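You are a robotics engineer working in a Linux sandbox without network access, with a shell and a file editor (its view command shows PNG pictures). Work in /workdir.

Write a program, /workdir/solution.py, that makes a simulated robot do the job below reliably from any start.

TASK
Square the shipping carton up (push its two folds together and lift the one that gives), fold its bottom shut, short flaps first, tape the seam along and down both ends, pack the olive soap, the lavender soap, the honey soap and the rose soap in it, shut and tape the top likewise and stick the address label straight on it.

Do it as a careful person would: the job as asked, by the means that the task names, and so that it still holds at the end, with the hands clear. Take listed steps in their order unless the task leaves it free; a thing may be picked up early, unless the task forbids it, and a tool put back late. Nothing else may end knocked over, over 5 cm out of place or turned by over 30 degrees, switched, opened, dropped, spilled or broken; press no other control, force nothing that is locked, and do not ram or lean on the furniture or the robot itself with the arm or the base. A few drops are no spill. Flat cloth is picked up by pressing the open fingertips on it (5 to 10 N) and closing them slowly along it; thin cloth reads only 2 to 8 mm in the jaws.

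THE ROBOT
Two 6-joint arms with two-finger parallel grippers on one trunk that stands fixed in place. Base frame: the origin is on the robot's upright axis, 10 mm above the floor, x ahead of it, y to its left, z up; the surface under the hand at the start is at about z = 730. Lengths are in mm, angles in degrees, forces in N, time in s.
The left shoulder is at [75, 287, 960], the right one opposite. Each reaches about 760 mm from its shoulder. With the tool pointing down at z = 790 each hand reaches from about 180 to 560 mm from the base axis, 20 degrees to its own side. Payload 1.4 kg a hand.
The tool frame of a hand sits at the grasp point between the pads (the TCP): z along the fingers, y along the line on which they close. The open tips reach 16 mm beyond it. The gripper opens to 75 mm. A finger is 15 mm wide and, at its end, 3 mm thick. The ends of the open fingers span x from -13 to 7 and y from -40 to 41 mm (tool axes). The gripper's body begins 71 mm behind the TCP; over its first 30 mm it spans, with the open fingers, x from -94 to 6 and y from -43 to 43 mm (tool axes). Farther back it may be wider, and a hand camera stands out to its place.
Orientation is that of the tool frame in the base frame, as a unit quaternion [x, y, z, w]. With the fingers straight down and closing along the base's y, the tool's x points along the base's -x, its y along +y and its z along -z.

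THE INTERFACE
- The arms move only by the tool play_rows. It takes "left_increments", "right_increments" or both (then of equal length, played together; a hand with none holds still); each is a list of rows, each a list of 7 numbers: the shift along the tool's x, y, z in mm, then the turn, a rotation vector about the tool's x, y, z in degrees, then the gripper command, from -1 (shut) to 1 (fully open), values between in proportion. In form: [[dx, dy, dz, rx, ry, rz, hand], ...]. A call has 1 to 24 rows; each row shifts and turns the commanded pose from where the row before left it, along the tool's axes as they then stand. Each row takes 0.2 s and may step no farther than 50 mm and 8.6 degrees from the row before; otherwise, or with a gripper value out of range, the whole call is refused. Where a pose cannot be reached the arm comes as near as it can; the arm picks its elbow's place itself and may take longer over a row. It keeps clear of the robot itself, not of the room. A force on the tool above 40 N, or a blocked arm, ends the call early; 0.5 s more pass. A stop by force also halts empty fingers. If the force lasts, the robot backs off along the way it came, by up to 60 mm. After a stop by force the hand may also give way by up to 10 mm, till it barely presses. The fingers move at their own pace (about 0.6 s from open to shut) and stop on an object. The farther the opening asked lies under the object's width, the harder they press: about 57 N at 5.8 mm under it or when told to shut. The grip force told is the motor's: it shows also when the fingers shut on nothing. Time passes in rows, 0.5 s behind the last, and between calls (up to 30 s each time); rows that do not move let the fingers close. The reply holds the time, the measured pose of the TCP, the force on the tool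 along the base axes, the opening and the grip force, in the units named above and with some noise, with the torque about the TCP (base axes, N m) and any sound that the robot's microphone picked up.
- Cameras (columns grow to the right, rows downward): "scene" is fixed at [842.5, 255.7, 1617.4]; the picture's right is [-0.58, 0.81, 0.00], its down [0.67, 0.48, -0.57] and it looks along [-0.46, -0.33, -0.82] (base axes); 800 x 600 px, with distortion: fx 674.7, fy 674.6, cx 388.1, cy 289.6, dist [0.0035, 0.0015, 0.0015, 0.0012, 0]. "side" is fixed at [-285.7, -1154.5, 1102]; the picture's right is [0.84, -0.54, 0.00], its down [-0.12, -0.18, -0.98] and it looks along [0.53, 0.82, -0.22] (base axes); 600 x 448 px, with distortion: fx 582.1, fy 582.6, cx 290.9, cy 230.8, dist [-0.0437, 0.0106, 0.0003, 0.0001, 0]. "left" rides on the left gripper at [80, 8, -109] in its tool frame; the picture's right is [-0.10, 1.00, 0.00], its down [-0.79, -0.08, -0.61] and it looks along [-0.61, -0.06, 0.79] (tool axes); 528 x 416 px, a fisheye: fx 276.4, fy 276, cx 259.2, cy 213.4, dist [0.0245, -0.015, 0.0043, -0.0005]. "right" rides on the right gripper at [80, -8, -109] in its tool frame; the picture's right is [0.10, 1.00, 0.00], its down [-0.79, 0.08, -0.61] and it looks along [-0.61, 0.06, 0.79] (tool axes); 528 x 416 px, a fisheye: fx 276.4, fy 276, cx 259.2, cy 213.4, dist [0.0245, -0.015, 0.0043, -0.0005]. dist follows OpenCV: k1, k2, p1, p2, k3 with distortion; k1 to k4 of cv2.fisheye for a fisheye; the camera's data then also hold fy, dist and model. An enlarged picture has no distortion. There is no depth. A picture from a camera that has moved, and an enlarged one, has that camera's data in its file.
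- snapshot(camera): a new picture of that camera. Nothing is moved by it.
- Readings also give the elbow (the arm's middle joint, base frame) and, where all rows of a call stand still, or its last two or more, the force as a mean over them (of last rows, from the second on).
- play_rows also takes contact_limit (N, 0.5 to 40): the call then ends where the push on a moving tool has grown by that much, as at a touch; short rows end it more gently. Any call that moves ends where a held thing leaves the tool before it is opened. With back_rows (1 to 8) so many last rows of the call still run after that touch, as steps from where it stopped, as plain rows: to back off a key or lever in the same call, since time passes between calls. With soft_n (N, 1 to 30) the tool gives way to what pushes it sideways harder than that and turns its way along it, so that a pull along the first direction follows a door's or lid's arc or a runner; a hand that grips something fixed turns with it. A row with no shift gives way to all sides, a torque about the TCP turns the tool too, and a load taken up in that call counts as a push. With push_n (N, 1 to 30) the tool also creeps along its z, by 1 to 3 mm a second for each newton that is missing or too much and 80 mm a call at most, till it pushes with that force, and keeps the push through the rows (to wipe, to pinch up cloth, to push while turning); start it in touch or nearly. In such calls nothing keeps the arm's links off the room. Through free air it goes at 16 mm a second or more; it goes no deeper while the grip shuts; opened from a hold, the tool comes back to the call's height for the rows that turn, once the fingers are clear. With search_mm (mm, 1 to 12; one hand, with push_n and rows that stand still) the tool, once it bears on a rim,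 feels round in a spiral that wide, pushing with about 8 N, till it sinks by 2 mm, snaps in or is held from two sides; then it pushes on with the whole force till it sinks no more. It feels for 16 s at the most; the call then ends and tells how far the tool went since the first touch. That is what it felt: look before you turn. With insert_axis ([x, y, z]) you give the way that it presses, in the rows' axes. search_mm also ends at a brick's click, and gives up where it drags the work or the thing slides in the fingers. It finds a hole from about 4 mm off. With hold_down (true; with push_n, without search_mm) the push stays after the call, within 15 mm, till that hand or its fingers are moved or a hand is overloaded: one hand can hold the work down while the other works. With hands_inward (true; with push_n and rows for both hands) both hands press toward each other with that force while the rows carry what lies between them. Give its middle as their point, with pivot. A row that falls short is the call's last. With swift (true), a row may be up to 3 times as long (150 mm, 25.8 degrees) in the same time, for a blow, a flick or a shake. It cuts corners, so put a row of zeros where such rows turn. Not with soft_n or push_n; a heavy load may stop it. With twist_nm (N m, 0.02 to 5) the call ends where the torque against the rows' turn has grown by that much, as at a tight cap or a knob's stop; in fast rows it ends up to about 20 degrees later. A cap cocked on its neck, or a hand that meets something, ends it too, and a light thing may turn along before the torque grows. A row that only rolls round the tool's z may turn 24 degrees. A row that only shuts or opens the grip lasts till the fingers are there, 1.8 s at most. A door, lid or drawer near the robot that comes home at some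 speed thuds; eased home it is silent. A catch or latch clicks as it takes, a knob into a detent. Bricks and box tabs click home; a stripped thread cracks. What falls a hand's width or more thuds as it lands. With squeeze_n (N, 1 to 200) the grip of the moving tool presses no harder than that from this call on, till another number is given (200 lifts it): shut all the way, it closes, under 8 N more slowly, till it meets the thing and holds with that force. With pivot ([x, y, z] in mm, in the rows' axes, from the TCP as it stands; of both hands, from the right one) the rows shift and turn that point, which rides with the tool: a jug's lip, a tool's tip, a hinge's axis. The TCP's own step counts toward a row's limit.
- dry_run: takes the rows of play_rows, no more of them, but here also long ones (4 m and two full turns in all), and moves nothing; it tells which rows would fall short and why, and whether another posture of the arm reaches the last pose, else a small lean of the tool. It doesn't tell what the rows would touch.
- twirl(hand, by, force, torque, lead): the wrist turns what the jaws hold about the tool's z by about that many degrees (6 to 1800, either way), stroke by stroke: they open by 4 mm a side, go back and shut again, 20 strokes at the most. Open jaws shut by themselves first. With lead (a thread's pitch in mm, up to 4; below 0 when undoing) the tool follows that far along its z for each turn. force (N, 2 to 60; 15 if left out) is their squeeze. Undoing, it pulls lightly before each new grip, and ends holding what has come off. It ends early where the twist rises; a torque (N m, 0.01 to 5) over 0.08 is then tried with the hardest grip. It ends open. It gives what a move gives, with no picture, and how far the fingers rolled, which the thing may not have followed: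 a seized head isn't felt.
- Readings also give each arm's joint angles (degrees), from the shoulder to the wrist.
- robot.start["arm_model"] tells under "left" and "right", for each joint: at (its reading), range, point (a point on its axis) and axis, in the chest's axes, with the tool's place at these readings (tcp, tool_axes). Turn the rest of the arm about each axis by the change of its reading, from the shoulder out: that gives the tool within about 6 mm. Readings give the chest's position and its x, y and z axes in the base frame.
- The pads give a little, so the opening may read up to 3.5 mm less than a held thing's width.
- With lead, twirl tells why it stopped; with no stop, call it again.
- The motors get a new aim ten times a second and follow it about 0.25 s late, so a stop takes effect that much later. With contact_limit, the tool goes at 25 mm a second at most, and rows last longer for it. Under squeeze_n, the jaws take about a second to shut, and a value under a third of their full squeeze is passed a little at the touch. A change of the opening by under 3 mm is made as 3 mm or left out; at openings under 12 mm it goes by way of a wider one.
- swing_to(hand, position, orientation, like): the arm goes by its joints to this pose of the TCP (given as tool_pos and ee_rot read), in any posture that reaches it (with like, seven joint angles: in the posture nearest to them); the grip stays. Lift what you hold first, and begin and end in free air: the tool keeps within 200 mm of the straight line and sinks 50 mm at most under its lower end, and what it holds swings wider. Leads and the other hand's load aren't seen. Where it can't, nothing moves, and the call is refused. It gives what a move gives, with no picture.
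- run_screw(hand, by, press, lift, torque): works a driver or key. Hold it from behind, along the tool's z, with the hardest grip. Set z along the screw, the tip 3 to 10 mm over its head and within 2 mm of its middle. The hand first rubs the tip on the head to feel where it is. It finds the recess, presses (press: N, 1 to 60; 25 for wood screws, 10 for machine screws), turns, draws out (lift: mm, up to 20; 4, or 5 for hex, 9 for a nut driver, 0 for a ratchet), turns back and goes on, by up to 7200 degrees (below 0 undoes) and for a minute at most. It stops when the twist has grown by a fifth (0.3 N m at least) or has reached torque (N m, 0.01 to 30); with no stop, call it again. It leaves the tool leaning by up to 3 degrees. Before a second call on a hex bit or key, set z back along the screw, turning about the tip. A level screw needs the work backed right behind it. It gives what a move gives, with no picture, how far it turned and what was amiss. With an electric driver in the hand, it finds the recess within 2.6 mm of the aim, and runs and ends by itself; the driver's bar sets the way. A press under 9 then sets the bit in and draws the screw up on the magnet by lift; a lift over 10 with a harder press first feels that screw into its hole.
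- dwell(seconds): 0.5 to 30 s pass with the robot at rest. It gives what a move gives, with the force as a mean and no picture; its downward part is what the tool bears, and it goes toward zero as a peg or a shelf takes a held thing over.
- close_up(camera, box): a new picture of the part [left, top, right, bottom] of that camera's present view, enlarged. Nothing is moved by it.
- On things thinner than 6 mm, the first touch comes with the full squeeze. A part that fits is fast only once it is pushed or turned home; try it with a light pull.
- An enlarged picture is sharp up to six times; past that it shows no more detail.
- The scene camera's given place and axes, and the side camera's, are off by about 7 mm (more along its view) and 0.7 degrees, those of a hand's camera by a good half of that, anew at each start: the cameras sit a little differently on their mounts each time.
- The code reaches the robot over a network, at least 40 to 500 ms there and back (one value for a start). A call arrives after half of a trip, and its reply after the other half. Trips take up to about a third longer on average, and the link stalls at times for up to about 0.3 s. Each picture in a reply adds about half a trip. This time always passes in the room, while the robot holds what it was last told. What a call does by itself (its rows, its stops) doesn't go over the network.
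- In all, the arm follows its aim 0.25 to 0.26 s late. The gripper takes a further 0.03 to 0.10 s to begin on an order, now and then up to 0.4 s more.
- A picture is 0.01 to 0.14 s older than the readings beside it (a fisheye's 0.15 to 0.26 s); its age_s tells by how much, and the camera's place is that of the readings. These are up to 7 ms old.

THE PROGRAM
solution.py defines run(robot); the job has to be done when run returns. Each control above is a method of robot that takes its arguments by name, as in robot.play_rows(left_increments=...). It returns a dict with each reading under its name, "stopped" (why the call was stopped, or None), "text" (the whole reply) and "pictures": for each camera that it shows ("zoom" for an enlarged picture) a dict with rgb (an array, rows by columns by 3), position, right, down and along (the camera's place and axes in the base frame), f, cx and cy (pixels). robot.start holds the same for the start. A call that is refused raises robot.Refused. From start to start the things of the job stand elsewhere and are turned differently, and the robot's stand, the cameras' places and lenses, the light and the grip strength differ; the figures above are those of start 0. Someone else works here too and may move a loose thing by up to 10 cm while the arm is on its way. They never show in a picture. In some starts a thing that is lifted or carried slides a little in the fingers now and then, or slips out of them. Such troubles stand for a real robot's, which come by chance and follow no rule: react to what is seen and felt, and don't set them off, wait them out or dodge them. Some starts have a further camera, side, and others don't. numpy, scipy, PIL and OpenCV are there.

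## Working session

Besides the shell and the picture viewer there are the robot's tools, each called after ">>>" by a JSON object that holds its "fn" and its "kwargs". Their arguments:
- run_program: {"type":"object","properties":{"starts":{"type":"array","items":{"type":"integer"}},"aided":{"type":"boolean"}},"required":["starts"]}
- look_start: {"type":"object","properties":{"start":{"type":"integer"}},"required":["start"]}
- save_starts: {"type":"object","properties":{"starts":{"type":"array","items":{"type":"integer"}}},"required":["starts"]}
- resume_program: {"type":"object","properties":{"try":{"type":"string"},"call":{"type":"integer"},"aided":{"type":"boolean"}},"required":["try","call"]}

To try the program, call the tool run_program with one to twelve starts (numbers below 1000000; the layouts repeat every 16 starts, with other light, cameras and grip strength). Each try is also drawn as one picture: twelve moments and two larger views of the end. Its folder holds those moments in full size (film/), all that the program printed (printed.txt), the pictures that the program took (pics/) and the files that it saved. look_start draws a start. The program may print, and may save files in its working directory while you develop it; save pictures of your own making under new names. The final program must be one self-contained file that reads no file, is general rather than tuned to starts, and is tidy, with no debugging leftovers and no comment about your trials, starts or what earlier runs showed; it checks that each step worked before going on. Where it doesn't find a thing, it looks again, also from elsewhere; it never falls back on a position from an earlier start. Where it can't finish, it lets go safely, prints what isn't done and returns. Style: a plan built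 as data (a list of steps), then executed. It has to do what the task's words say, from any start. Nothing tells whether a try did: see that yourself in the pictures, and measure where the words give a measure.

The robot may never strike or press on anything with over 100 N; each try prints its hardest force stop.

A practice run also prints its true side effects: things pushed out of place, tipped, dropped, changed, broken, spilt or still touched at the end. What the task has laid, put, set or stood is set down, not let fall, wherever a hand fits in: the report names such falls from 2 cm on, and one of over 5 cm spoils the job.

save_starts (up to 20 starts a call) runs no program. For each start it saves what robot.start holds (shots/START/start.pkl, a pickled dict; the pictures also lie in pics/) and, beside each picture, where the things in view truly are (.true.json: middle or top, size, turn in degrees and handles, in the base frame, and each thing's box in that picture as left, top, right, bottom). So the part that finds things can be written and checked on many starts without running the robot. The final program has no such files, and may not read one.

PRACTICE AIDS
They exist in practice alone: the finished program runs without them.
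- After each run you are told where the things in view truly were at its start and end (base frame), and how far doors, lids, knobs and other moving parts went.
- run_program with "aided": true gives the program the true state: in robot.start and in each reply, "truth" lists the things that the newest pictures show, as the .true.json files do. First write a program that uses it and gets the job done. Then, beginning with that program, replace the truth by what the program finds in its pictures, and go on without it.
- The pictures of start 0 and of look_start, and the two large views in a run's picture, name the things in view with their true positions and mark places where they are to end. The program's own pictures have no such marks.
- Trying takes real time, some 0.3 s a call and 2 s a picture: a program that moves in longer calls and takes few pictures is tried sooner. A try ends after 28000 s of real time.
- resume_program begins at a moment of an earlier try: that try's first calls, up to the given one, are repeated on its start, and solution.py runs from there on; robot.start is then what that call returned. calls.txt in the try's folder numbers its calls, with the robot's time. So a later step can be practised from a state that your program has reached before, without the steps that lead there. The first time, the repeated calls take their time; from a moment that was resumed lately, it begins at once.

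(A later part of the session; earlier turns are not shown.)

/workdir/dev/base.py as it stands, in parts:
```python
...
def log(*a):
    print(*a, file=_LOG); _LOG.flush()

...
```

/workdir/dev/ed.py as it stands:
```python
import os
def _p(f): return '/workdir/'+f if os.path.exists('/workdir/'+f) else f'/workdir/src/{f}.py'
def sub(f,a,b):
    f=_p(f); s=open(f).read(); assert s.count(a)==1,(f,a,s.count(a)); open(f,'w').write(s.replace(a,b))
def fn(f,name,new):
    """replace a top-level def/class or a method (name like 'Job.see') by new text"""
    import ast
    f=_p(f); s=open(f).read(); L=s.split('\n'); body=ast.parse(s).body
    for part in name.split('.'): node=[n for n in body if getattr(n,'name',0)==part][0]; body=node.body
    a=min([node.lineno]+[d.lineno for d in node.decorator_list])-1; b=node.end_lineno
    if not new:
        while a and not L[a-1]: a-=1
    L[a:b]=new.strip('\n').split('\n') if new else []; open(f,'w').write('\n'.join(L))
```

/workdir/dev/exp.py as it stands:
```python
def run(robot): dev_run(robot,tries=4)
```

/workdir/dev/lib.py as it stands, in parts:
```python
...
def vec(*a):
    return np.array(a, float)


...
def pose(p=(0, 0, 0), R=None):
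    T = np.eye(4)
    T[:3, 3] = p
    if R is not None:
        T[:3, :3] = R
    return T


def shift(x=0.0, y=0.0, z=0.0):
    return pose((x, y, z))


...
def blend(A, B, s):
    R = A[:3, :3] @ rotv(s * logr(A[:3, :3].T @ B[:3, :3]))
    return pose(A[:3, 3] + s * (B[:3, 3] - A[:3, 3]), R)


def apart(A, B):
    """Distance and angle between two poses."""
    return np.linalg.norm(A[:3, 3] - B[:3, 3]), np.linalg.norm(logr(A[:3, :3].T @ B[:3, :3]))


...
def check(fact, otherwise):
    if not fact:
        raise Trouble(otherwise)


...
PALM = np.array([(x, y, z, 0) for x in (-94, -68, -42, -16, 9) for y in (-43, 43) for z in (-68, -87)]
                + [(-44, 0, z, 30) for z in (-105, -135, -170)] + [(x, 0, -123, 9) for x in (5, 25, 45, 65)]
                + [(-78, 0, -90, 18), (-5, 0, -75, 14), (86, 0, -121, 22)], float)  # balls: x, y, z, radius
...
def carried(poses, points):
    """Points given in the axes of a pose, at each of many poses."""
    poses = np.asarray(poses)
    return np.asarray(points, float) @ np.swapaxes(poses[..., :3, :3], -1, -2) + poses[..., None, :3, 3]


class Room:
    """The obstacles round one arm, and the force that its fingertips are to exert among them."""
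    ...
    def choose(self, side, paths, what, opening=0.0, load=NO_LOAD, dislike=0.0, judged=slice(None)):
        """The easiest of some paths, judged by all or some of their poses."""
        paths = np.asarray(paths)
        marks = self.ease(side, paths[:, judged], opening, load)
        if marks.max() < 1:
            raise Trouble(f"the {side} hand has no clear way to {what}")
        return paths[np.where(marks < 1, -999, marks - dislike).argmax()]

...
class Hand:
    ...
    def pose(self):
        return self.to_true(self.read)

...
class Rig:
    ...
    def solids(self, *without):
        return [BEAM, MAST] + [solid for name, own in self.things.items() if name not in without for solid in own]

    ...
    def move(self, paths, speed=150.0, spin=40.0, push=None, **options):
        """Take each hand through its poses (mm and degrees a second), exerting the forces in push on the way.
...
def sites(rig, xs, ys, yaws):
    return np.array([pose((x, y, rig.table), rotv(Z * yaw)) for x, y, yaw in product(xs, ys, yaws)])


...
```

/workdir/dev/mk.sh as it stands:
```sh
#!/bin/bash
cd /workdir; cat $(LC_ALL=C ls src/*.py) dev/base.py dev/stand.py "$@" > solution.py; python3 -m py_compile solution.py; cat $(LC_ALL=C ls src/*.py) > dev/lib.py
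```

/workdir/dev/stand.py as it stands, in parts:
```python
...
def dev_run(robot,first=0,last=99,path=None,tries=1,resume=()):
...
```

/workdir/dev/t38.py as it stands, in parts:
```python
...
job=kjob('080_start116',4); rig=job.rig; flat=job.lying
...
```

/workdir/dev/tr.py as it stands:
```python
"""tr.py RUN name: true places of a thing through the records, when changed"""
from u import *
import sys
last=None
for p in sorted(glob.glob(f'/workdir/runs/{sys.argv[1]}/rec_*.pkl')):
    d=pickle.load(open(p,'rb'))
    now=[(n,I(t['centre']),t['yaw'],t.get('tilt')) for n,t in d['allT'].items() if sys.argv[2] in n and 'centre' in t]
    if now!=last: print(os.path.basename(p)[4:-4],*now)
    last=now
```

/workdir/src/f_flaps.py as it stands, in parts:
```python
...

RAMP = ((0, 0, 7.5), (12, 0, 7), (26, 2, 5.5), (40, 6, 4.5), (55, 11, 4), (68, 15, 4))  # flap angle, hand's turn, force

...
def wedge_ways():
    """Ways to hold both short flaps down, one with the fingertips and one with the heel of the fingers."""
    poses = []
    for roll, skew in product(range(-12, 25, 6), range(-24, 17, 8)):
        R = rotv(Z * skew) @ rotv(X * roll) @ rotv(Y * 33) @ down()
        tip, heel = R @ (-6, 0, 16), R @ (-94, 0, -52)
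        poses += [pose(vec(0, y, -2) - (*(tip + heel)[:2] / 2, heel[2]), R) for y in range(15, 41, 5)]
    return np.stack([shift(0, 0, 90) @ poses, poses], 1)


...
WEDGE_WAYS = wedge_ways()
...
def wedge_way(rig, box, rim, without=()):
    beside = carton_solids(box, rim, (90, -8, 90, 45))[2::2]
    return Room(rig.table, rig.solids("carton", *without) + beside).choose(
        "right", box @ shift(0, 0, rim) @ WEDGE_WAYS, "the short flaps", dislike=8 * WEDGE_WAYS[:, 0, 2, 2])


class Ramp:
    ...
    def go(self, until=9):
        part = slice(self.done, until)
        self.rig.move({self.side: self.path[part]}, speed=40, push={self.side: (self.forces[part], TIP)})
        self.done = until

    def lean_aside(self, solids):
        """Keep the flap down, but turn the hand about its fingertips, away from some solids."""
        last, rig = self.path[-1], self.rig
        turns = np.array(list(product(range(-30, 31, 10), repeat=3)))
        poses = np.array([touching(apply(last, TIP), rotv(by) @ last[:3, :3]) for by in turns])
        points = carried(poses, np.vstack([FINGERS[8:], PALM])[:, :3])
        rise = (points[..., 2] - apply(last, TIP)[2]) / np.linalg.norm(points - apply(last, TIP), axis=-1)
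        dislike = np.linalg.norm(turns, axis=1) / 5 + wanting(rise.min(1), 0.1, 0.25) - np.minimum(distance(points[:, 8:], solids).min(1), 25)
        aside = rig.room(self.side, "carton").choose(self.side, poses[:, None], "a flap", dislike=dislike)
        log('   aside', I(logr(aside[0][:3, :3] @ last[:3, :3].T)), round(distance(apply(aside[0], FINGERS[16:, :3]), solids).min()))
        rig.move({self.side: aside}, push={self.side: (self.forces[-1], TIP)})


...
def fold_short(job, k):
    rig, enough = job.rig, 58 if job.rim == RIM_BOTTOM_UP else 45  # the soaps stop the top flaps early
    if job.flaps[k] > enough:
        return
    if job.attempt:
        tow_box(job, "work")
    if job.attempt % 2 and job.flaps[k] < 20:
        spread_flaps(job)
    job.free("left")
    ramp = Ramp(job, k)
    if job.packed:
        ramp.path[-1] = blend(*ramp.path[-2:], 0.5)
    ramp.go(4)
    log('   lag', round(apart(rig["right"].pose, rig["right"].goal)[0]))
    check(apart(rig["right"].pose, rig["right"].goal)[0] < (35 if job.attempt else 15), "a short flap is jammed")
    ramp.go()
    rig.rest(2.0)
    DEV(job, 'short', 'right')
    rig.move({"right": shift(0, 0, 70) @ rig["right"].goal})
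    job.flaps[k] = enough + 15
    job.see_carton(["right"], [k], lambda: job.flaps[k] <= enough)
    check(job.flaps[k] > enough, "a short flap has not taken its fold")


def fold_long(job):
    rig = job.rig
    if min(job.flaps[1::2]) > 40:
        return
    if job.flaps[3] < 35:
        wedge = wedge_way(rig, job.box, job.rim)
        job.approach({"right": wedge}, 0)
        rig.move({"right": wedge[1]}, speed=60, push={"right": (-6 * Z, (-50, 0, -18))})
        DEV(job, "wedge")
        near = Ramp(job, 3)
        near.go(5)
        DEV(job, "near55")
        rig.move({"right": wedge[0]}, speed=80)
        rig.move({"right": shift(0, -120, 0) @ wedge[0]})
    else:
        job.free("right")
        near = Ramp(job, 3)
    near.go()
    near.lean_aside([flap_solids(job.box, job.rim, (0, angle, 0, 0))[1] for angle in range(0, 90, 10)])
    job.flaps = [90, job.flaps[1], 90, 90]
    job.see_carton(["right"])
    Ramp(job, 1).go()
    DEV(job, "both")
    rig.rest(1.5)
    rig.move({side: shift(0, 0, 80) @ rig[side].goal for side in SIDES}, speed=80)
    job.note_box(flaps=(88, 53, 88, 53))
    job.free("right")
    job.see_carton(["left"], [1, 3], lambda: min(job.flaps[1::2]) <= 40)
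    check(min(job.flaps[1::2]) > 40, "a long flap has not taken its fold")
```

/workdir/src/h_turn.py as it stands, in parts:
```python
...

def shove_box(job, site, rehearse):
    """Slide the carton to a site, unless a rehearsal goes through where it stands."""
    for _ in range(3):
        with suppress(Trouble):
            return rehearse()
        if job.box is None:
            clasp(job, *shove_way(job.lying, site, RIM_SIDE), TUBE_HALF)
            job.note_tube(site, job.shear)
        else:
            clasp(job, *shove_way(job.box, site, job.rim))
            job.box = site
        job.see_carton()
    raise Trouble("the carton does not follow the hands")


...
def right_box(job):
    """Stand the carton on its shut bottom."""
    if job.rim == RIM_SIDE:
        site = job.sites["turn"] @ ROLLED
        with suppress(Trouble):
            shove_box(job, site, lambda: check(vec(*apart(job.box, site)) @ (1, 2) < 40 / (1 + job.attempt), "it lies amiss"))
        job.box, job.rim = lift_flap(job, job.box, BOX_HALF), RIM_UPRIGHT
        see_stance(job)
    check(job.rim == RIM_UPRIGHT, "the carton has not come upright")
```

```bash
cd /workdir; python3 - <<'E'
import sys; sys.path.insert(0,'dev')
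from ed import *
f='src/f_flaps.py'
sub(f,"product(range(-12, 25, 6), range(-24, 17, 8))","product(range(0, 19, 6), range(-24, 9, 4))")
sub(f,"for y in range(15, 41, 5)]","for y in range(25, 44, 3)]")
sub(f,'''    return Room(rig.table, rig.solids("carton", *without) + beside).choose(
        "right", box @ shift(0, 0, rim) @ WEDGE_WAYS, "the short flaps", dislike=8 * WEDGE_WAYS[:, 0, 2, 2])''','''    overlaid = np.maximum(-19 - carried(WEDGE_WAYS[:, 1], PALM[:20, :3])[..., 1].min(1), 0)  # by the near flap, as that comes down
    return Room(rig.table, rig.solids("carton", *without) + beside).choose(
        "right", box @ shift(0, 0, rim) @ WEDGE_WAYS, "the short flaps", dislike=8 * WEDGE_WAYS[:, 0, 2, 2] + 3 * overlaid)''')
sub(f,'''    def lean_aside(''','''    def lag(self):
        log('   lag', round(apart(self.rig[self.side].pose, self.rig[self.side].goal)[0]))
        return apart(self.rig[self.side].pose, self.rig[self.side].goal)[0]

    def lean_aside(''')
sub(f,'''    log('   lag', round(apart(rig["right"].pose, rig["right"].goal)[0]))
    check(apart(rig["right"].pose, rig["right"].goal)[0] < (35''','''    check(ramp.lag() < (35''')
sub(f,'''        return
    if job.flaps[3] < 35:''','''        return
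    shove_box(job, job.sites["work"], lambda: check_site(job.box, job.sites["work"], 55))
    if job.flaps[3] < 35:''')
sub(f,'''        rig.move({"right": wedge[0]}, speed=80)
''','''        rig.move({"right": [pose(8 * job.box[:3, 1]) @ blend(wedge[1], wedge[0], s) for s in (0.1, 1)]}, speed=80)
''')
sub(f,'''    near.go()
    near.lean_aside''','''    near.go()
    check(near.lag() < 35, "the carton has slid from under the left hand")
    near.lean_aside''')
h='src/h_turn.py'
sub(h,'''lambda: check(vec(*apart(job.box, site)) @ (1, 2) < 40 / (1 + job.attempt), "it lies amiss"))''','''lambda: check_site(job.box, site, 40 / (1 + job.attempt)))''')
sub(h,'''def shove_box(''','''def check_site(box, site, allowed):
    check(vec(*apart(box, site)) @ (1, 2) < allowed, "the carton is not where it should be")


def shove_box(''')
E
dev/mk.sh dev/exp.py; cd dev; sed -i 's/^P0,K0=.*/P0,K0=ways(range(0,19,6),range(-24,9,4),range(25,44,3))/' t41.py; python3 t41.py | cut -d'|' -f1; cd ..; sed -n '/^#2 /,/^#3 /p;/^#18 /,/^#19/p;/^#24/,$p' runs/080_start117/log.txt | cut -c1-150
```

```text
080_start121 488,-103,-52 [ 12 -20  43] ymin -29 
073_start91 481,-107,-53 [ 12 -16  43] ymin -25 
078_start104 473,-130,-57 [ 12 -12  43] ymin -21 
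068_start73 473,-111,-52 [ 12 -12  43] ymin -21 
073_start89 489,-115,-53 [ 12 -20  43] ymin -29 
073_start86 484,-113,-54 [ 12 -16  43] ymin -25 
078_start110 522,-161,-57 [ 18 -20  43] ymin -31 
078_start98 480,-157,-53 [ 12 -12  43] ymin -21 
080_start124 467,-172,-56 [ 12 -12  43] ymin -21 
080_start125 411,-219,-62 [12 -8 40] ymin -19 
080_start126 408,-155,-52 [12 -8 40] ymin -19 
080_start123 425,-159,-54 [12 -8 40] ymin -19 
080_start117 419,-213,-60 [12 -8 40] ymin -19 
080_start112 428,-190,-54 [12 -8 40] ymin -19 
#2 [60] 90s move the soaps out of the way
  [63] olive l d -1,0,1 q 97/1
  shift olive r -> 500,170 -45
  [67] olive r d 3,1,0 q 98/1
  [80] olive r d -1,2,0 q 98/0
  shift olive l -> 440,230 -30
  [84] olive l d -1,1,-1 q 96/2
  [96] lavender r d 0,1,0 q 96/1
  shift lavender l -> 540,210 -30
  [100] lavender l d 1,-2,0 q 95/2
TROUBLE [102] the lavender soap is not in the fingers @make_room>shift_soap>carry_soap
  [110] carton r 399,-276,-91 d -6,-4,1 a 2 true [2.0] q 90/2
  [114] lavender l d 62,0,0 q 94/0
  shift lavender l -> 540,210 -30
  [118] lavender l d 0,1,0 q 96/2
  [130] honey r d 1,-1,0 q 97/0
  shift honey l -> 600,110 -30
  [135] honey l d -2,0,-1 q 93/3
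  [147] rose r d 1,0,0 q 97/0
  [147] rose r d -134,-54,-80 q 13/0
  [151] rose l d -128,-53,-83 q 20/0
  weak rose 0.3 0.0
TROUBLE [169] the rose is not to be seen @make_room>see
  [177] carton r 400,-276,-92 d 0,1,-2 a 2 true [2.0] q 94/3
  [180] honey r d -197,-61,-72 q 21/0
  [183] honey l d -131,-53,-81 q 18/0
  shift honey l -> 600,110 -30
  [205] honey l d 1,-2,-2 q 96/2
  [217] rose r d 1,0,0 q 98/0
  shift rose l -> 640,190 -45
  [221] rose l d -3,0,0 q 88/0
#3 [231] 393s look at the flat carton
#18 [636] 1220s pack soap 4 of 4
  [639] rose l d -1,5,1 q 98/0
  berth 14,-16,12 16
  shift rose l -> 420,210 -30
  [642] rose l d 2,-1,0 q 97/1
TROUBLE [644] the rose soap is not in the fingers @pack>fetch_soap>shift_soap>carry_soap
  [652] carton r 440,-35,-129 d -1,0,0 a 2,0,2,0 true -0,-0,1,-0 sh 90/87 q 76/2
  [656] rose l d 8,28,-3 q 98/0
  berth 14,-16,12 16
  shift rose l -> 420,210 -30
  [660] rose l d 1,-1,0 q 96/1
  [673] rose l d 1,-3,0 q 92/0
  [686] carton l 440,-39,-128 d 4,2,1 a 0,0,0,0 true -0,-0,1,-0 sh 90/87 q 77/3
#19 [687] 1312s bring the carton back before the hands
#24 [818] 1567s stick the label on
  [821] label r d 2,0,0 q 100/0
  site label 380,-380 -90 d 12
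[828] clasp |l 385,-254,823 e0,22,-22 7d F-4,20,3 M5,-6,1 w0.0 |r 374,-499,817 e16,-28,-16 12d F2,-12,1 M-16,-1,-6 w0.0
  [835] carton l 387,-377,-91 d -3,7,-1 a 90,90,90,90 true 90,90,?,90 sh 90/87 q 87/1
  label right [15 -1 35] 2 22
[840] shut |r 576,-197,843 e5,2,11 3d F-3,0,3 M5,-7,0 w0.3
  label slip -4,-1,5,39 39 0.54 0.0
#25 [854] 1652s smooth the label down
  stuck 6,-37,4 0.93
  stuck 7,-37,3 0.94
#26 [870] 1690s put the tape gun back
  [873] gun r d 0,0,0 q 96/1
  slide r 495,-684,776 0,0,-2 at 31,0,30 tilt 45
  [877] gun r d 3,1,0 q 57/1
[879] slide |r 438,-654,782 e7,1,3 1d F0,-1,2 M11,29,6 w21.8
[881] slid |r 434,-689,782 e8,2,3 3d F0,2,3 M-20,26,3 w21.8
  [887] gun r d 4,2,2 q 97/0
#27 [894] end
```

```bash
cd /workdir; python3 - <<'E'
import sys; sys.path.insert(0,'dev')
from ed import *
f='src/f_flaps.py'
sub(f,"(26, 2, 5.5), (40, 6, 4.5)","(26, 4, 5.5), (40, 10, 4.5)")
sub(f,"        near.go(5)\n","        near.go(4)\n")
sub(f,'''    overlaid = np.maximum(-19 - carried(WEDGE_WAYS[:, 1], PALM[:20, :3])[..., 1].min(1), 0)  # by the near flap, as that comes down
''','''    overlaid = np.maximum(-17 - carried(WEDGE_WAYS[:, 1], PALM[:8, :3])[..., 1].min(1), 0)  # by the near flap, as that comes down
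''')
sub(f,"(90, -8, 90, 45))[2::2]","(90, -8, 90, 30))[2::2]")
E
dev/mk.sh dev/exp.py; cd dev; python3 t41.py | cut -d'|' -f1; cd ..; cat > dev/exp_ramp.py <<'E'
def run(robot): dev_run(robot,last=11,tries=1,resume=[('080_start121',10),('080_start124',10),('078_start104',10)])
E
dev/mk.sh dev/exp_ramp.py; cd dev; python3 tr.py 080_start117 soap | head -20 | sed 's/ soap//g' | cut -c1-200
```

```text
080_start121 488,-103,-52 [ 18 -12  43] ymin -23 
073_start91 481,-107,-53 [18 -8 43] ymin -21 
078_start104 473,-130,-57 [18 -4 43] ymin -19 
068_start73 473,-111,-52 [18 -4 43] ymin -19 
073_start89 489,-115,-53 [18 -8 43] ymin -21 
073_start86 484,-113,-54 [18 -4 43] ymin -19 
078_start110 522,-161,-57 [ 18 -16  43] ymin -27 
078_start98 480,-157,-53 [18 -4 43] ymin -19 
080_start124 467,-172,-56 [18 -4 43] ymin -19 
080_start125 411,-219,-62 [12 -8 43] ymin -16 
080_start126 408,-155,-52 [12 -8 43] ymin -16 
080_start123 425,-159,-54 [12 -8 43] ymin -16 
080_start117 419,-213,-60 [12 -8 43] ymin -16 
080_start112 428,-190,-54 [12 -8 43] ymin -16 
0058_survey ('olive', '611,-16,765', 19.0, 0) ('lavender', '478,59,765', -28.0, 0) ('honey', '386,126,765', -104.0, 0) ('rose', '430,-64,765', -99.0, 0)
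0080_olive ('olive', '494,178,765', 50.0, 0) ('lavender', '478,59,765', -28.0, 0) ('honey', '386,126,765', -104.0, 0) ('rose', '430,-64,765', -99.0, 0)
0096_lavender ('olive', '437,236,765', 70.0, 0) ('lavender', '478,59,765', -28.0, 0) ('honey', '386,126,765', -104.0, 0) ('rose', '430,-64,765', -99.0, 0)
0110_carton ('olive', '437,236,765', 70.0, 0) ('lavender', '532,30,765', -28.0, 0) ('honey', '386,126,765', -104.0, 0) ('rose', '430,-64,765', -99.0, 0)
0130_honey ('olive', '437,236,765', 70.0, 0) ('lavender', '538,216,765', 70.0, 0) ('honey', '386,126,765', -104.0, 0) ('rose', '430,-64,765', -99.0, 0)
0147_rose ('olive', '437,236,765', 70.0, 0) ('lavender', '538,216,765', 70.0, 0) ('honey', '598,118,765', -29.0, 0) ('rose', '430,-64,765', -99.0, 0)
0217_rose ('olive', '437,236,765', 70.0, 0) ('lavender', '538,216,765', 70.0, 0) ('honey', '601,117,765', -29.0, 0) ('rose', '430,-64,765', -99.0, 0)
0234_carton ('olive', '437,236,765', 70.0, 0) ('lavender', '538,216,765', 70.0, 0) ('honey', '601,117,765', -29.0, 0) ('rose', '639,201,765', -29.0, 0)
0526_olive ('olive', '417,215,765', 50.0, 0) ('lavender', '538,216,765', 70.0, 0) ('honey', '601,117,765', -29.0, 0) ('rose', '639,201,765', -29.0, 0)
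0540_carton ('olive', '424,-76,772', -129.0, 0) ('lavender', '538,216,765', 70.0, 0) ('honey', '601,117,765', -29.0, 0) ('rose', '639,201,765', -29.0, 0)
0589_lavender ('olive', '424,-76,772', -129.0, 0) ('lavender', '419,197,765', 50.0, 0) ('honey', '601,117,765', -29.0, 0) ('rose', '639,201,765', -29.0, 0)
0602_carton ('olive', '424,-76,772', -129.0, 0) ('lavender', '476,7,772', 52.0, 0) ('honey', '601,117,765', -29.0, 0) ('rose', '639,201,765', -29.0, 0)
0621_honey ('olive', '424,-76,772', -129.0, 0) ('lavender', '476,7,772', 52.0, 0) ('honey', '415,214,765', 50.0, 0) ('rose', '639,201,765', -29.0, 0)
0635_carton ('olive', '424,-76,772', -129.0, 0) ('lavender', '476,7,772', 52.0, 0) ('honey', '420,-85,805', -129.0, 0) ('rose', '639,201,765', -29.0, 0)
0652_carton ('olive', '424,-76,772', -129.0, 0) ('lavender', '476,7,772', 52.0, 0) ('honey', '420,-85,805', -129.0, 0) ('rose', '661,223,765', -31.0, 0)
0673_rose ('olive', '424,-76,772', -129.0, 0) ('lavender', '476,7,772', 52.0, 0) ('honey', '420,-85,805', -129.0, 0) ('rose', '418,214,765', 50.0, 0)
0686_carton ('olive', '424,-76,772', -129.0, 0) ('lavender', '476,7,772', 53.0, 0) ('honey', '420,-85,805', -129.0, 0) ('rose', '481,1,805', 53.0, 0)
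0702_carton ('olive', '452,-235,772', -57.0, 0) ('lavender', '390,-159,772', 124.0, 0) ('honey', '459,-241,805', -58.0, 0) ('rose', '397,-156,805', 125.0, 0)
0714_carton ('olive', '455,-237,772', -57.0, 0) ('lavender', '393,-162,772', 124.0, 0) ('honey', '462,-244,805', -58.0, 0) ('rose', '400,-159,805', 125.0, 0)
0743_carton ('olive', '455,-238,772', -57.0, 0) ('lavender', '393,-163,772', 124.0, 0) ('honey', '462,-244,805', -58.0, 0) ('rose', '400,-160,805', 125.0, 0)
```

>>> {"fn": "resume_program", "kwargs": {"try": "080_start121", "call": 182, "aided": true}}

```text
start 121: the program ran to its end; ended at 406 s after 29 calls; force stops 0; side effects: none; picture: runs/084_start121/film.png
truly, at the start (base frame, mm): shipping carton middle [466.0, 47.0, 745.0], turned -77.0 degrees; olive soap middle [471.0, 233.0, 760.0], turned -67.0 degrees; shipping carton inside top [427.0, 37.0, 822.0], turned -77.0 degrees; lavender soap middle [287.0, 339.0, 760.0], turned -73.0 degrees; honey soap middle [432.0, 400.0, 760.0], turned 10.0 degrees; rose soap middle [332.0, 203.0, 760.0], turned -107.0 degrees; address label middle [553.0, 299.0, 819.0], turned -77.0 degrees; shipping carton left bottom flap middle [380.0, 62.0, 752.0], turned to 0.0 degrees (shut 90.0, open 0.0); shipping carton front bottom flap middle [384.0, 27.0, 745.0], turned to 0.0 degrees (shut 90.0, open 0.0); shipping carton back bottom flap middle [419.0, -119.0, 754.0], turned to 0.0 degrees (shut 90.0, open 0.0); shipping carton left wall middle [458.0, 81.0, 752.0], turned to 2.0 degrees (shut 90.0, open 0.0); shipping carton right bottom flap middle [431.0, -152.0, 748.0], turned to -0.0 degrees (shut 90.0, open 0.0); shipping carton back wall middle [501.0, -99.0, 754.0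], turned to 178.0 degrees (shut 90.0, open 0.0); label feeder middle [590.0, 308.0, 781.0], turned -77.0 degrees; shipping carton right wall middle [509.0, -134.0, 748.0], turned to 2.0 degrees (shut 90.0, open 0.0); shipping carton left top flap middle [536.0, 99.0, 752.0], turned to 0.0 degrees (shut 90.0, open 0.0)
truly, at the end (base frame, mm): shipping carton middle [436.0, -153.0, 865.0], turned -55.0 degrees; olive soap middle [535.0, 481.0, 760.0], turned 129.0 degrees; lavender soap middle [287.0, 339.0, 760.0], turned -73.0 degrees; honey soap middle [432.0, 400.0, 760.0], turned 10.0 degrees; rose soap middle [332.0, 203.0, 760.0], turned -107.0 degrees; address label middle [553.0, 299.0, 819.0], turned -77.0 degrees; shipping carton left bottom flap middle [456.0, -49.0, 908.0], turned to 87.9 degrees (shut 90.0, open 0.0); shipping carton front bottom flap middle [461.0, -135.0, 934.0], turned to 52.8 degrees (shut 90.0, open 0.0); shipping carton back bottom flap middle [539.0, -83.0, 935.0], turned to 50.7 degrees (shut 90.0, open 0.0); shipping carton left wall middle [435.0, -18.0, 865.0], turned to 89.0 degrees (shut 90.0, open 0.0); shipping carton right bottom flap middle [542.0, -169.0, 908.0], turned to 87.8 degrees (shut 90.0, open 0.0); shipping carton back wall middle [563.0, -66.0, 865.0], turned to 91.0 degrees (shut 90.0, open 0.0); shipping carton left top flap middle [436.0, -19.0, 785.0], turned to 1.3 degrees (shut 90.0, open 0.0); shipping carton right wall middle [564.0, -201.0, 865.0], turned to 89.0 degrees (shut 90.0, open 0.0); shipping carton front top flap middle [436.0, -153.0, 781.0], turned to -0.4 degrees (shut 90.0, open 0.0); shipping carton back top flap middle [562.0, -67.0, 781.0], turned to 2.0 degrees (shut 90.0,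 open 0.0)
truly, parts that move: shipping carton left bottom flap turns from 90 (shut) to 0 (open) degrees: 0 at the start, 0 to 108.9 on the way, 87.9 at the end; shipping carton front bottom flap turns from 90 (shut) to 0 (open) degrees: 0 at the start, 0 to 90.3 on the way, 52.8 at the end; shipping carton back bottom flap turns from 90 (shut) to 0 (open) degrees: 0 at the start, -1.5 to 90.3 on the way, 50.7 at the end; shipping carton left wall turns from 90 (shut) to 0 (open) degrees: 2 at the start, 2 to 89.2 on the way, 89 at the end; shipping carton right bottom flap turns from 90 (shut) to 0 (open) degrees: -0 at the start, -0 to 99.4 on the way, 87.8 at the end; shipping carton back wall turns from 90 (shut) to 0 (open) degrees: 178 at the start, 90.8 to 178 on the way, 91 at the end; shipping carton right wall turns from 90 (shut) to 0 (open) degrees: 2 at the start, 2 to 89.2 on the way, 89 at the end; shipping carton left top flap turns from 90 (shut) to 0 (open) degrees: 0 at the start, 0 to 1.3 on the way, 1.3 at the end
```

```bash
cd /workdir; cat runs/084_start121/log.txt | cut -c1-190
```

```text
#10 [182] 350s fold the long bottom flaps
   lag 11
   aside 30,0,20 25
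  [198] carton r 497,-103,-52 d 6,7,0 a 90,0,90,90 true 90,-1,90,90 sh 87/89 q 77/1
  [210] carton l 500,-103,-52 d 1,2,1 a 88,54,88,50 true 88,51,88,53 sh 87/89 q 72/2
#11 [211] end
```

```bash
cd /workdir; ls; wc -l src/*; cat dev/mk.sh dev/exp.py dev/fakes.sh; ls runs | tail -5; df -h . | tail -1
```

```text
__pycache__
dev
old
pics
runs
shots
solution.py
src
start0
   217 src/a_kin.py
   195 src/ab_room.py
   258 src/b_rig.py
   210 src/c_cal.py
   257 src/d_see.py
   122 src/dd_things.py
   104 src/de_carton.py
   183 src/e_job.py
   186 src/eb_square.py
   214 src/f_flaps.py
   257 src/g_gun.py
   131 src/g_tape.py
   107 src/h_turn.py
   189 src/i_soap.py
   165 src/j_label.py
   196 src/k_site.py
    85 src/z_plan.py
  3076 total
#!/bin/bash
cd /workdir; cat $(LC_ALL=C ls src/*.py) dev/base.py dev/stand.py "$@" > solution.py; python3 -m py_compile solution.py; cat $(LC_ALL=C ls src/*.py) > dev/lib.py
def run(robot): dev_run(robot,tries=4)
#!/bin/bash
cd /workdir; L=${1:-$(ls dev/scenes | sed 's/.pkl//' | sort -n)}; echo $L | tr ' ' '\n' | xargs -P2 -I{} sh -c "python3 dev/fake.py {} $2 2>&1 | tail -5"
080_start127
081_start121
082_start121
083_start121
084_start121
/dev/vda        252G   11G   71G  14% /
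```

```bash
cd /workdir; dev/mk.sh dev/exp.py; ls dev/scenes | tr '\n' ' '; cat src/z_plan.py; cat src/i_soap.py
```

```text
0.pkl 1.pkl 10.pkl 101.pkl 102.pkl 103.pkl 104.pkl 106.pkl 109.pkl 11.pkl 110.pkl 111.pkl 112.pkl 114.pkl 115.pkl 116.pkl 117.pkl 119.pkl 12.pkl 121.pkl 123.pkl 124.pkl 125.pkl 126.pkl 13.pkl 14.pkl 15.pkl 2.pkl 3.pkl 4.pkl 49.pkl 5.pkl 50.pkl 51.pkl 53.pkl 54.pkl 6.pkl 61.pkl 62.pkl 63.pkl 64.pkl 65.pkl 67.pkl 68.pkl 69.pkl 7.pkl 70.pkl 71.pkl 72.pkl 73.pkl 74.pkl 76.pkl 77.pkl 8.pkl 80.pkl 82.pkl 84.pkl 85.pkl 86.pkl 89.pkl 9.pkl 91.pkl 92.pkl 94.pkl 95.pkl 96.pkl 97.pkl 98.pkl 99.pkl 

# ---------------------------------------------------------------- the plan

def shutting(end):
    return [(f"fold the first short {end} flap", fold_short, 0), (f"fold the second short {end} flap", fold_short, 2),
            (f"fold the long {end} flaps", fold_long), (f"tape the {end}", tape), ("lay the tape gun aside", secure_gun)]


PLAN = [
    ("find the things", look_round),
    ("choose where to work", choose_sites),
    ("move the soaps out of the way", make_room),
    ("look at the flat carton", Job.see_carton),
    ("slide the flat carton within reach", drag_flat),
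    ("square the carton up", square_up),
    ("stand the carton bottom up", stand_up),
    ("bring the carton before the hands", tow_box, "work"),
    *shutting("bottom"),
    ("roll the carton onto its side", roll_box),
    ("stand the carton on its bottom", right_box),
    ("bring the carton near the soaps", tow_box, "pack"),
    *[(f"pack soap {count} of 4", pack, count) for count in (1, 2, 3, 4)],
    ("bring the carton back before the hands", tow_box, "work"),
    *shutting("top"),
    ("stick the label on", stick_label),
    ("smooth the label down", smooth_label),
    ("put the tape gun back", return_gun),
]
TRIES = 6


def withdraw(job, side):
    """Stop pressing or pinching, and draw a hand back from whatever it is near."""
    rig, hand = job.rig, job.rig[side]
    if hand.holds in ("gun", *SOAPS) and hand.width < 15:
        lost = hand.pose @ hand.held
        job.scene.note(hand.holds, pose((*lost[:2, 3], rig.table), rotv(Z * heading(lost[:3, 0]))))
        job.gun_amiss |= hand.holds == "gun"
        hand.release()
    rig.ease_off(side)
    if not hand.holds and hand.opening < hand.width - 1:
        rig.grip({side: min(hand.width + 25, 75)})
    if Room(rig.table, rig.solids()).clearance(side, inverse(side, hand.pose)[0], hand.width, hand.load) < 20:
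        rig.move({side: [shift(0, 0, up) @ hand.goal @ shift(0, 0, -30) for up in (10, 70)]}, speed=60)


def put_down(job, side):
    if job.rig[side].holds == "gun":
        put_gun_down(job)
    elif job.rig[side].holds in SOAPS:
        put_soap_back(job, side)


def let_go(job):
    """Leave everything standing by itself, with both hands up and away."""
    sides = sorted(SIDES, key=lambda side: bool(job.rig[side].holds))
    for do, side in [(withdraw, side) for side in sides] + [(do, side) for side in sides for do in (put_down, Job.free)]:
        with suppress(Trouble, job.rig.robot.Refused):
            do(job, side)


def carry_out(job, what, do, *arguments):
    """Try a step until it has worked, looking afresh after each mishap; tells whether it has."""
    for job.attempt in range(TRIES):
        try:
            if job.attempt and job.lying is not None:
                job.see_carton(worked=[0, 1, 2, 3] * (job.rim != RIM_SIDE))
            do(job, *arguments)
            return True
        except Exception as mishap:
            print(f"Could not {what}: {mishap}")
            DEV_MISHAP(job, mishap)
            let_go(job)
    return False


def run(robot):
    job = Job(robot)
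    for k, planned in enumerate(PLAN):
        if not carry_out(job, *planned):
            print("Not done:", "; ".join(what for what, *_ in PLAN[k:]))
            return
    let_go(job)
    print("The carton is packed, taped and labelled.")


# ---------------------------------------------------------------- the soaps

SOAPS = tuple(SOAP_HUES)
SOAP_OUTLINE = np.array([(x, y, 16) for x in (-44, 0, 44) for y in (-26.5, 0, 26.5)])
SOAP_BALLS = np.array([(x, y, 16, 17) for x in (-30, 0, 30) for y in (-12, 12)])
BERTHS = [shift(0, 0, z) @ turn(Z, way) @ shift(54, 0, 0) for z in (8, 41) for way in (0, 180)]  # two piles of two
TINTS_INSIDE = np.array([(-0.06, 0.4), (0.13, -0.3), (0.16, 0.58), (0.29, -0.03), (0.18, 0.25), (0.33, 0.38), (0, 0)])
HALF_TURNS = np.array([HERE, turn(Z, 180)])
CANTS = vec(0, -8, 8, -15, 15)
PITCHES = (0, -15, -30, -45, 15)


def soap_grasp(pitch, along=0, height=25):
    return pose((along, 0, height), rotv(Y * -pitch) @ axes(-Z, -Y))


PACK_GRASP = soap_grasp(19, -13, 28)


def canted(grasp, cants=CANTS):
    return np.array([turn(X, cant, (0, 0, 20)) @ grasp for cant in cants])


def grasp_marks(room, side, soaps, grasp):
    """A grasp from either end and with the jaws level or a little canted, and a mark for each at each of some soaps."""
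    grasps = (HALF_TURNS[:, None] @ canted(grasp)).reshape(-1, 4, 4)
    low = (np.reshape(soaps, (-1, 1, 4, 4)) @ grasps).reshape(-1, 4, 4)
    marks = room.ease(side, np.stack([shift(0, 0, 60) @ low, low], 1), 68).reshape(-1, len(grasps))
    return grasps, np.where(marks < 2, -99, marks - np.tile(np.abs(CANTS), 2) / 2)


def topple_soap(job, side, name):
    """Tip a soap that stands on its side between the fingers onto its face, toward where there is more room."""
    rig, soap = job.rig, job.scene[name]

    def space_at(way):
        outline = apply(soap @ shift(0, 50 * way), SOAP_OUTLINE)
        return min(distance(outline, rig.solids(name)).min(), job.scene.inland(outline).min())

    way = max((1, -1), key=space_at)
    rig.grip({side: 75})
    rig.move({side: [pose(way * y * soap[:3, 1] + z * Z) @ rig[side].goal for y, z in ((0, 30), (19, 30), (66, 44), (66, 80))]}, speed=50)
    job.scene.note(name, soap @ shift(0, 45 * way))


def carry_soap(job, side, name, grasp, level_grasp, low, above):
    rig, hand = job.rig, job.rig[side]
    job.free(OTHER[side], [job.scene[name] @ grasp, low, shift(0, 0, above) @ low])
    job.hover(side, name, grasp, 68)
    rig.move({side: job.scene[name] @ grasp}, speed=80)
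    rig.grip({side: 0}, squeeze=35)
    if 27 < hand.width < 44:
        topple_soap(job, side, name)
        raise Trouble(f"the {name} soap stood on its side")
    check(48 < hand.width < 62, f"the {name} soap is not in the fingers")
    job.scene.forget(name)
    hand.take(name, inv(level_grasp), 1.6, (0, 0, 16), SOAP_BALLS)
    rig.move({side: shift(0, 0, 50) @ hand.goal}, speed=100)
    leave_soap(job, side, low, above)


def leave_soap(job, side, low, above):
    rig, hand = job.rig, job.rig[side]
    rig.travel(side, shift(0, 0, above) @ low)
    check(hand.width > 45, f"the {hand.holds} soap has slipped from the fingers")
    rig.move({side: shift(0, 0, 20) @ low}, speed=110)
    rig.move({side: low}, speed=40)
    DEV(job, 'leave', (), low[:3, 3], 400)
    hand.release()
    rig.grip({side: 62})
    rig.move({side: shift(0, 0, above) @ low}, speed=120)


def put_soap_back(job, side):
    rig, name = job.rig, job.rig[side].holds
    grasps, marks = grasp_marks(Room(rig.table, rig.solids(name)), side, job.scene[name], inv(rig[side].held))
    leave_soap(job, side, shift(0, 0, 1.5) @ job.scene[name] @ grasps[marks.argmax()], 50)
    job.scene.note(name, job.scene[name])


def free_spots(job, name, zones=(), slack=0):
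    """Places within the left hand's reach where a soap has room, outside some zones; the nearest come first."""
    rig = job.rig
    middles = grid(np.arange(200, 700, 20), np.arange(-450, 560, 20), rig.table).reshape(-1, 3)
    spots = np.array([pose(p, R) for R in (rotv(Z * yaw) for yaw in range(-90, 90, 20)) for p in middles])
    spots = spots[from_base("left", spots) < 620]
    outlines = carried(spots, SOAP_OUTLINE)
    spots = spots[(distance(outlines, rig.solids(name)).min(1) > max(25 - slack, 14))
                  & (distance(outlines, zones).min(1) > 12 - 1.3 * slack) & (job.scene.inland(outlines).min(1) > max(25 - slack, 14))]
    return spots[np.argsort(np.linalg.norm((spots - job.scene[name])[:, :2, 3], axis=1))[:900]]


def within_reach(job, side, name):
    room = Room(job.rig.table, job.rig.solids(name))
    return any(grasp_marks(room, side, job.scene[name], soap_grasp(pitch))[1].max() > -50 for pitch in PITCHES)


def shift_way(job, name, spots, worth):
    """The hand, its pitch and grasps, and the best of some places that it can bring a soap to; None if there is none."""
    rig, most, best = job.rig, -np.inf, None
    room = Room(rig.table, rig.solids(name))
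    for side, pitch in product(SIDES, PITCHES):
        grasps, first = grasp_marks(room, side, job.scene[name], soap_grasp(pitch))
        order = np.argsort(-worth)
        order = order[inverse(side, spots[order, None] @ grasps[::len(CANTS)])[1].max(1) > 8][:80]
        if first.max() < -50 or not len(order):
            continue
        marks = grasp_marks(room, side, spots[order], soap_grasp(pitch))[1]
        marks = np.where(marks < -50, -np.inf, marks + first.max() + worth[order, None] - abs(pitch) / 15)
        if marks.max() > most:
            k, way = np.unravel_index(marks.argmax(), marks.shape)
            most, best = marks.max(), (side, pitch, grasps[first.argmax()], grasps[way], spots[order[k]])
    return best


def shift_soap(job, name, side, pitch, take, put, spot):
    log('  shift', name, side[0], '->', I(spot[:2, 3]), pitch)
    carry_soap(job, side, name, take, soap_grasp(pitch), shift(0, 0, 1.5) @ spot @ put, 50)
    job.scene.note(name, spot)


def left_marks(job, name, spots, grasp):
    return grasp_marks(Room(job.rig.table, job.rig.solids(name)), "left", spots, grasp)[1].max(1, initial=-99)


def fetch_soap(job, name, grasp):
    """Lay a soap where the left hand can take it with some grasp."""
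    spots = free_spots(job, name)
    marks = left_marks(job, name, spots, grasp)
    way = shift_way(job, name, spots[marks > 8], (marks - np.linspace(0, 5, len(spots)))[marks > 8])
    if not way:
        job.rake(name, [(0, 0, 16)])
        raise Trouble(f"the {name} soap was out of reach")
    shift_soap(job, name, *way)


PACKINGS = np.array(list(product((19, 14, 24), range(-20, 21, 4), range(-12, 13, 4))))  # pitch, cant, off the middle
PACK_POSES = np.array([[shift(0, y, 1.5 + 22 * abs(sn(cant))) @ berth @ canted(soap_grasp(pitch, -13, 28), [cant])[0]
                        for pitch, cant, y in PACKINGS] for berth in BERTHS])


def berth_pose(rig, box, k, least=-8):
    """The grasp with which a soap is set down in the carton, and the tool's pose then."""
    low = box @ PACK_POSES[k]
    sides = wall_solids(box, RIM_UPRIGHT) + carton_solids(box, RIM_UPRIGHT, (-4, -4, -4, -4))[1:]
    marks = Room(rig.table, rig.solids("carton", *SOAPS) + sides).ease("left", np.stack([shift(0, 0, 130) @ low, low], 1), 62)
    best = (marks - np.abs(PACKINGS - (19, 0, 0)) @ (0.1, 0.5, 0.33)).argmax()
    if least < 0: log('  berth', I(PACKINGS[best]), round(marks[best]))
    check(marks[best] > least, "no hand has a clear way to the carton's floor")
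    return soap_grasp(PACKINGS[best, 0], -13, 28), low[best]


def colour_inside(job, name, view):
    """The area between the carton's walls that is more like one soap in colour than like the others or the card."""
    points = apply(job.box, grid(range(-100, 101, 4), range(-64, 65, 4), 60))
    seen = np.stack([view.sample(points, tint) * view.sample(points, view.clear) for tint in view.tints[:2]], -1)
    return 16 * (np.linalg.norm(seen[..., None, :] - TINTS_INSIDE, axis=-1).argmin(-1) == SOAPS.index(name)).sum()


def note_packed(job):
    """The soap that was last in the hand counts as packed if it shows in the carton, or else nowhere on the table."""
    name = job.handled
    if name and (colour_inside(job, name, job.see_carton(["left"])[-1]) > 1800 or not job.seek(name)):
        job.scene.forget(name)
        job.packed.append(name)
    job.handled = None


def pack(job, count):
    """Pack the next soap: the first on the list, unless that one could not be taken."""
    rig, scene = job.rig, job.scene
    note_packed(job)
    if len(job.packed) >= count:
        return
    left = [name for name in SOAPS if name not in job.packed]
    name = left[max(0, job.attempt - 2) % len(left)]
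    job.see(name)
    room = Room(rig.table, rig.solids(name))
    grasp, low = berth_pose(rig, job.box, len(job.packed))
    if grasp_marks(room, "left", scene[name], grasp)[1].max() < 3:
        fetch_soap(job, name, grasp)
    grasps, marks = grasp_marks(room, "left", scene[name], grasp)
    check(marks.max() > -50, f"no hand can take the {name} soap")
    job.handled = name
    carry_soap(job, "left", name, grasps[marks.argmax()], grasp, low, rig.table + 220 - low[2, 3])
    note_packed(job)
    check(name in job.packed, f"the {name} soap is not in the carton")
```

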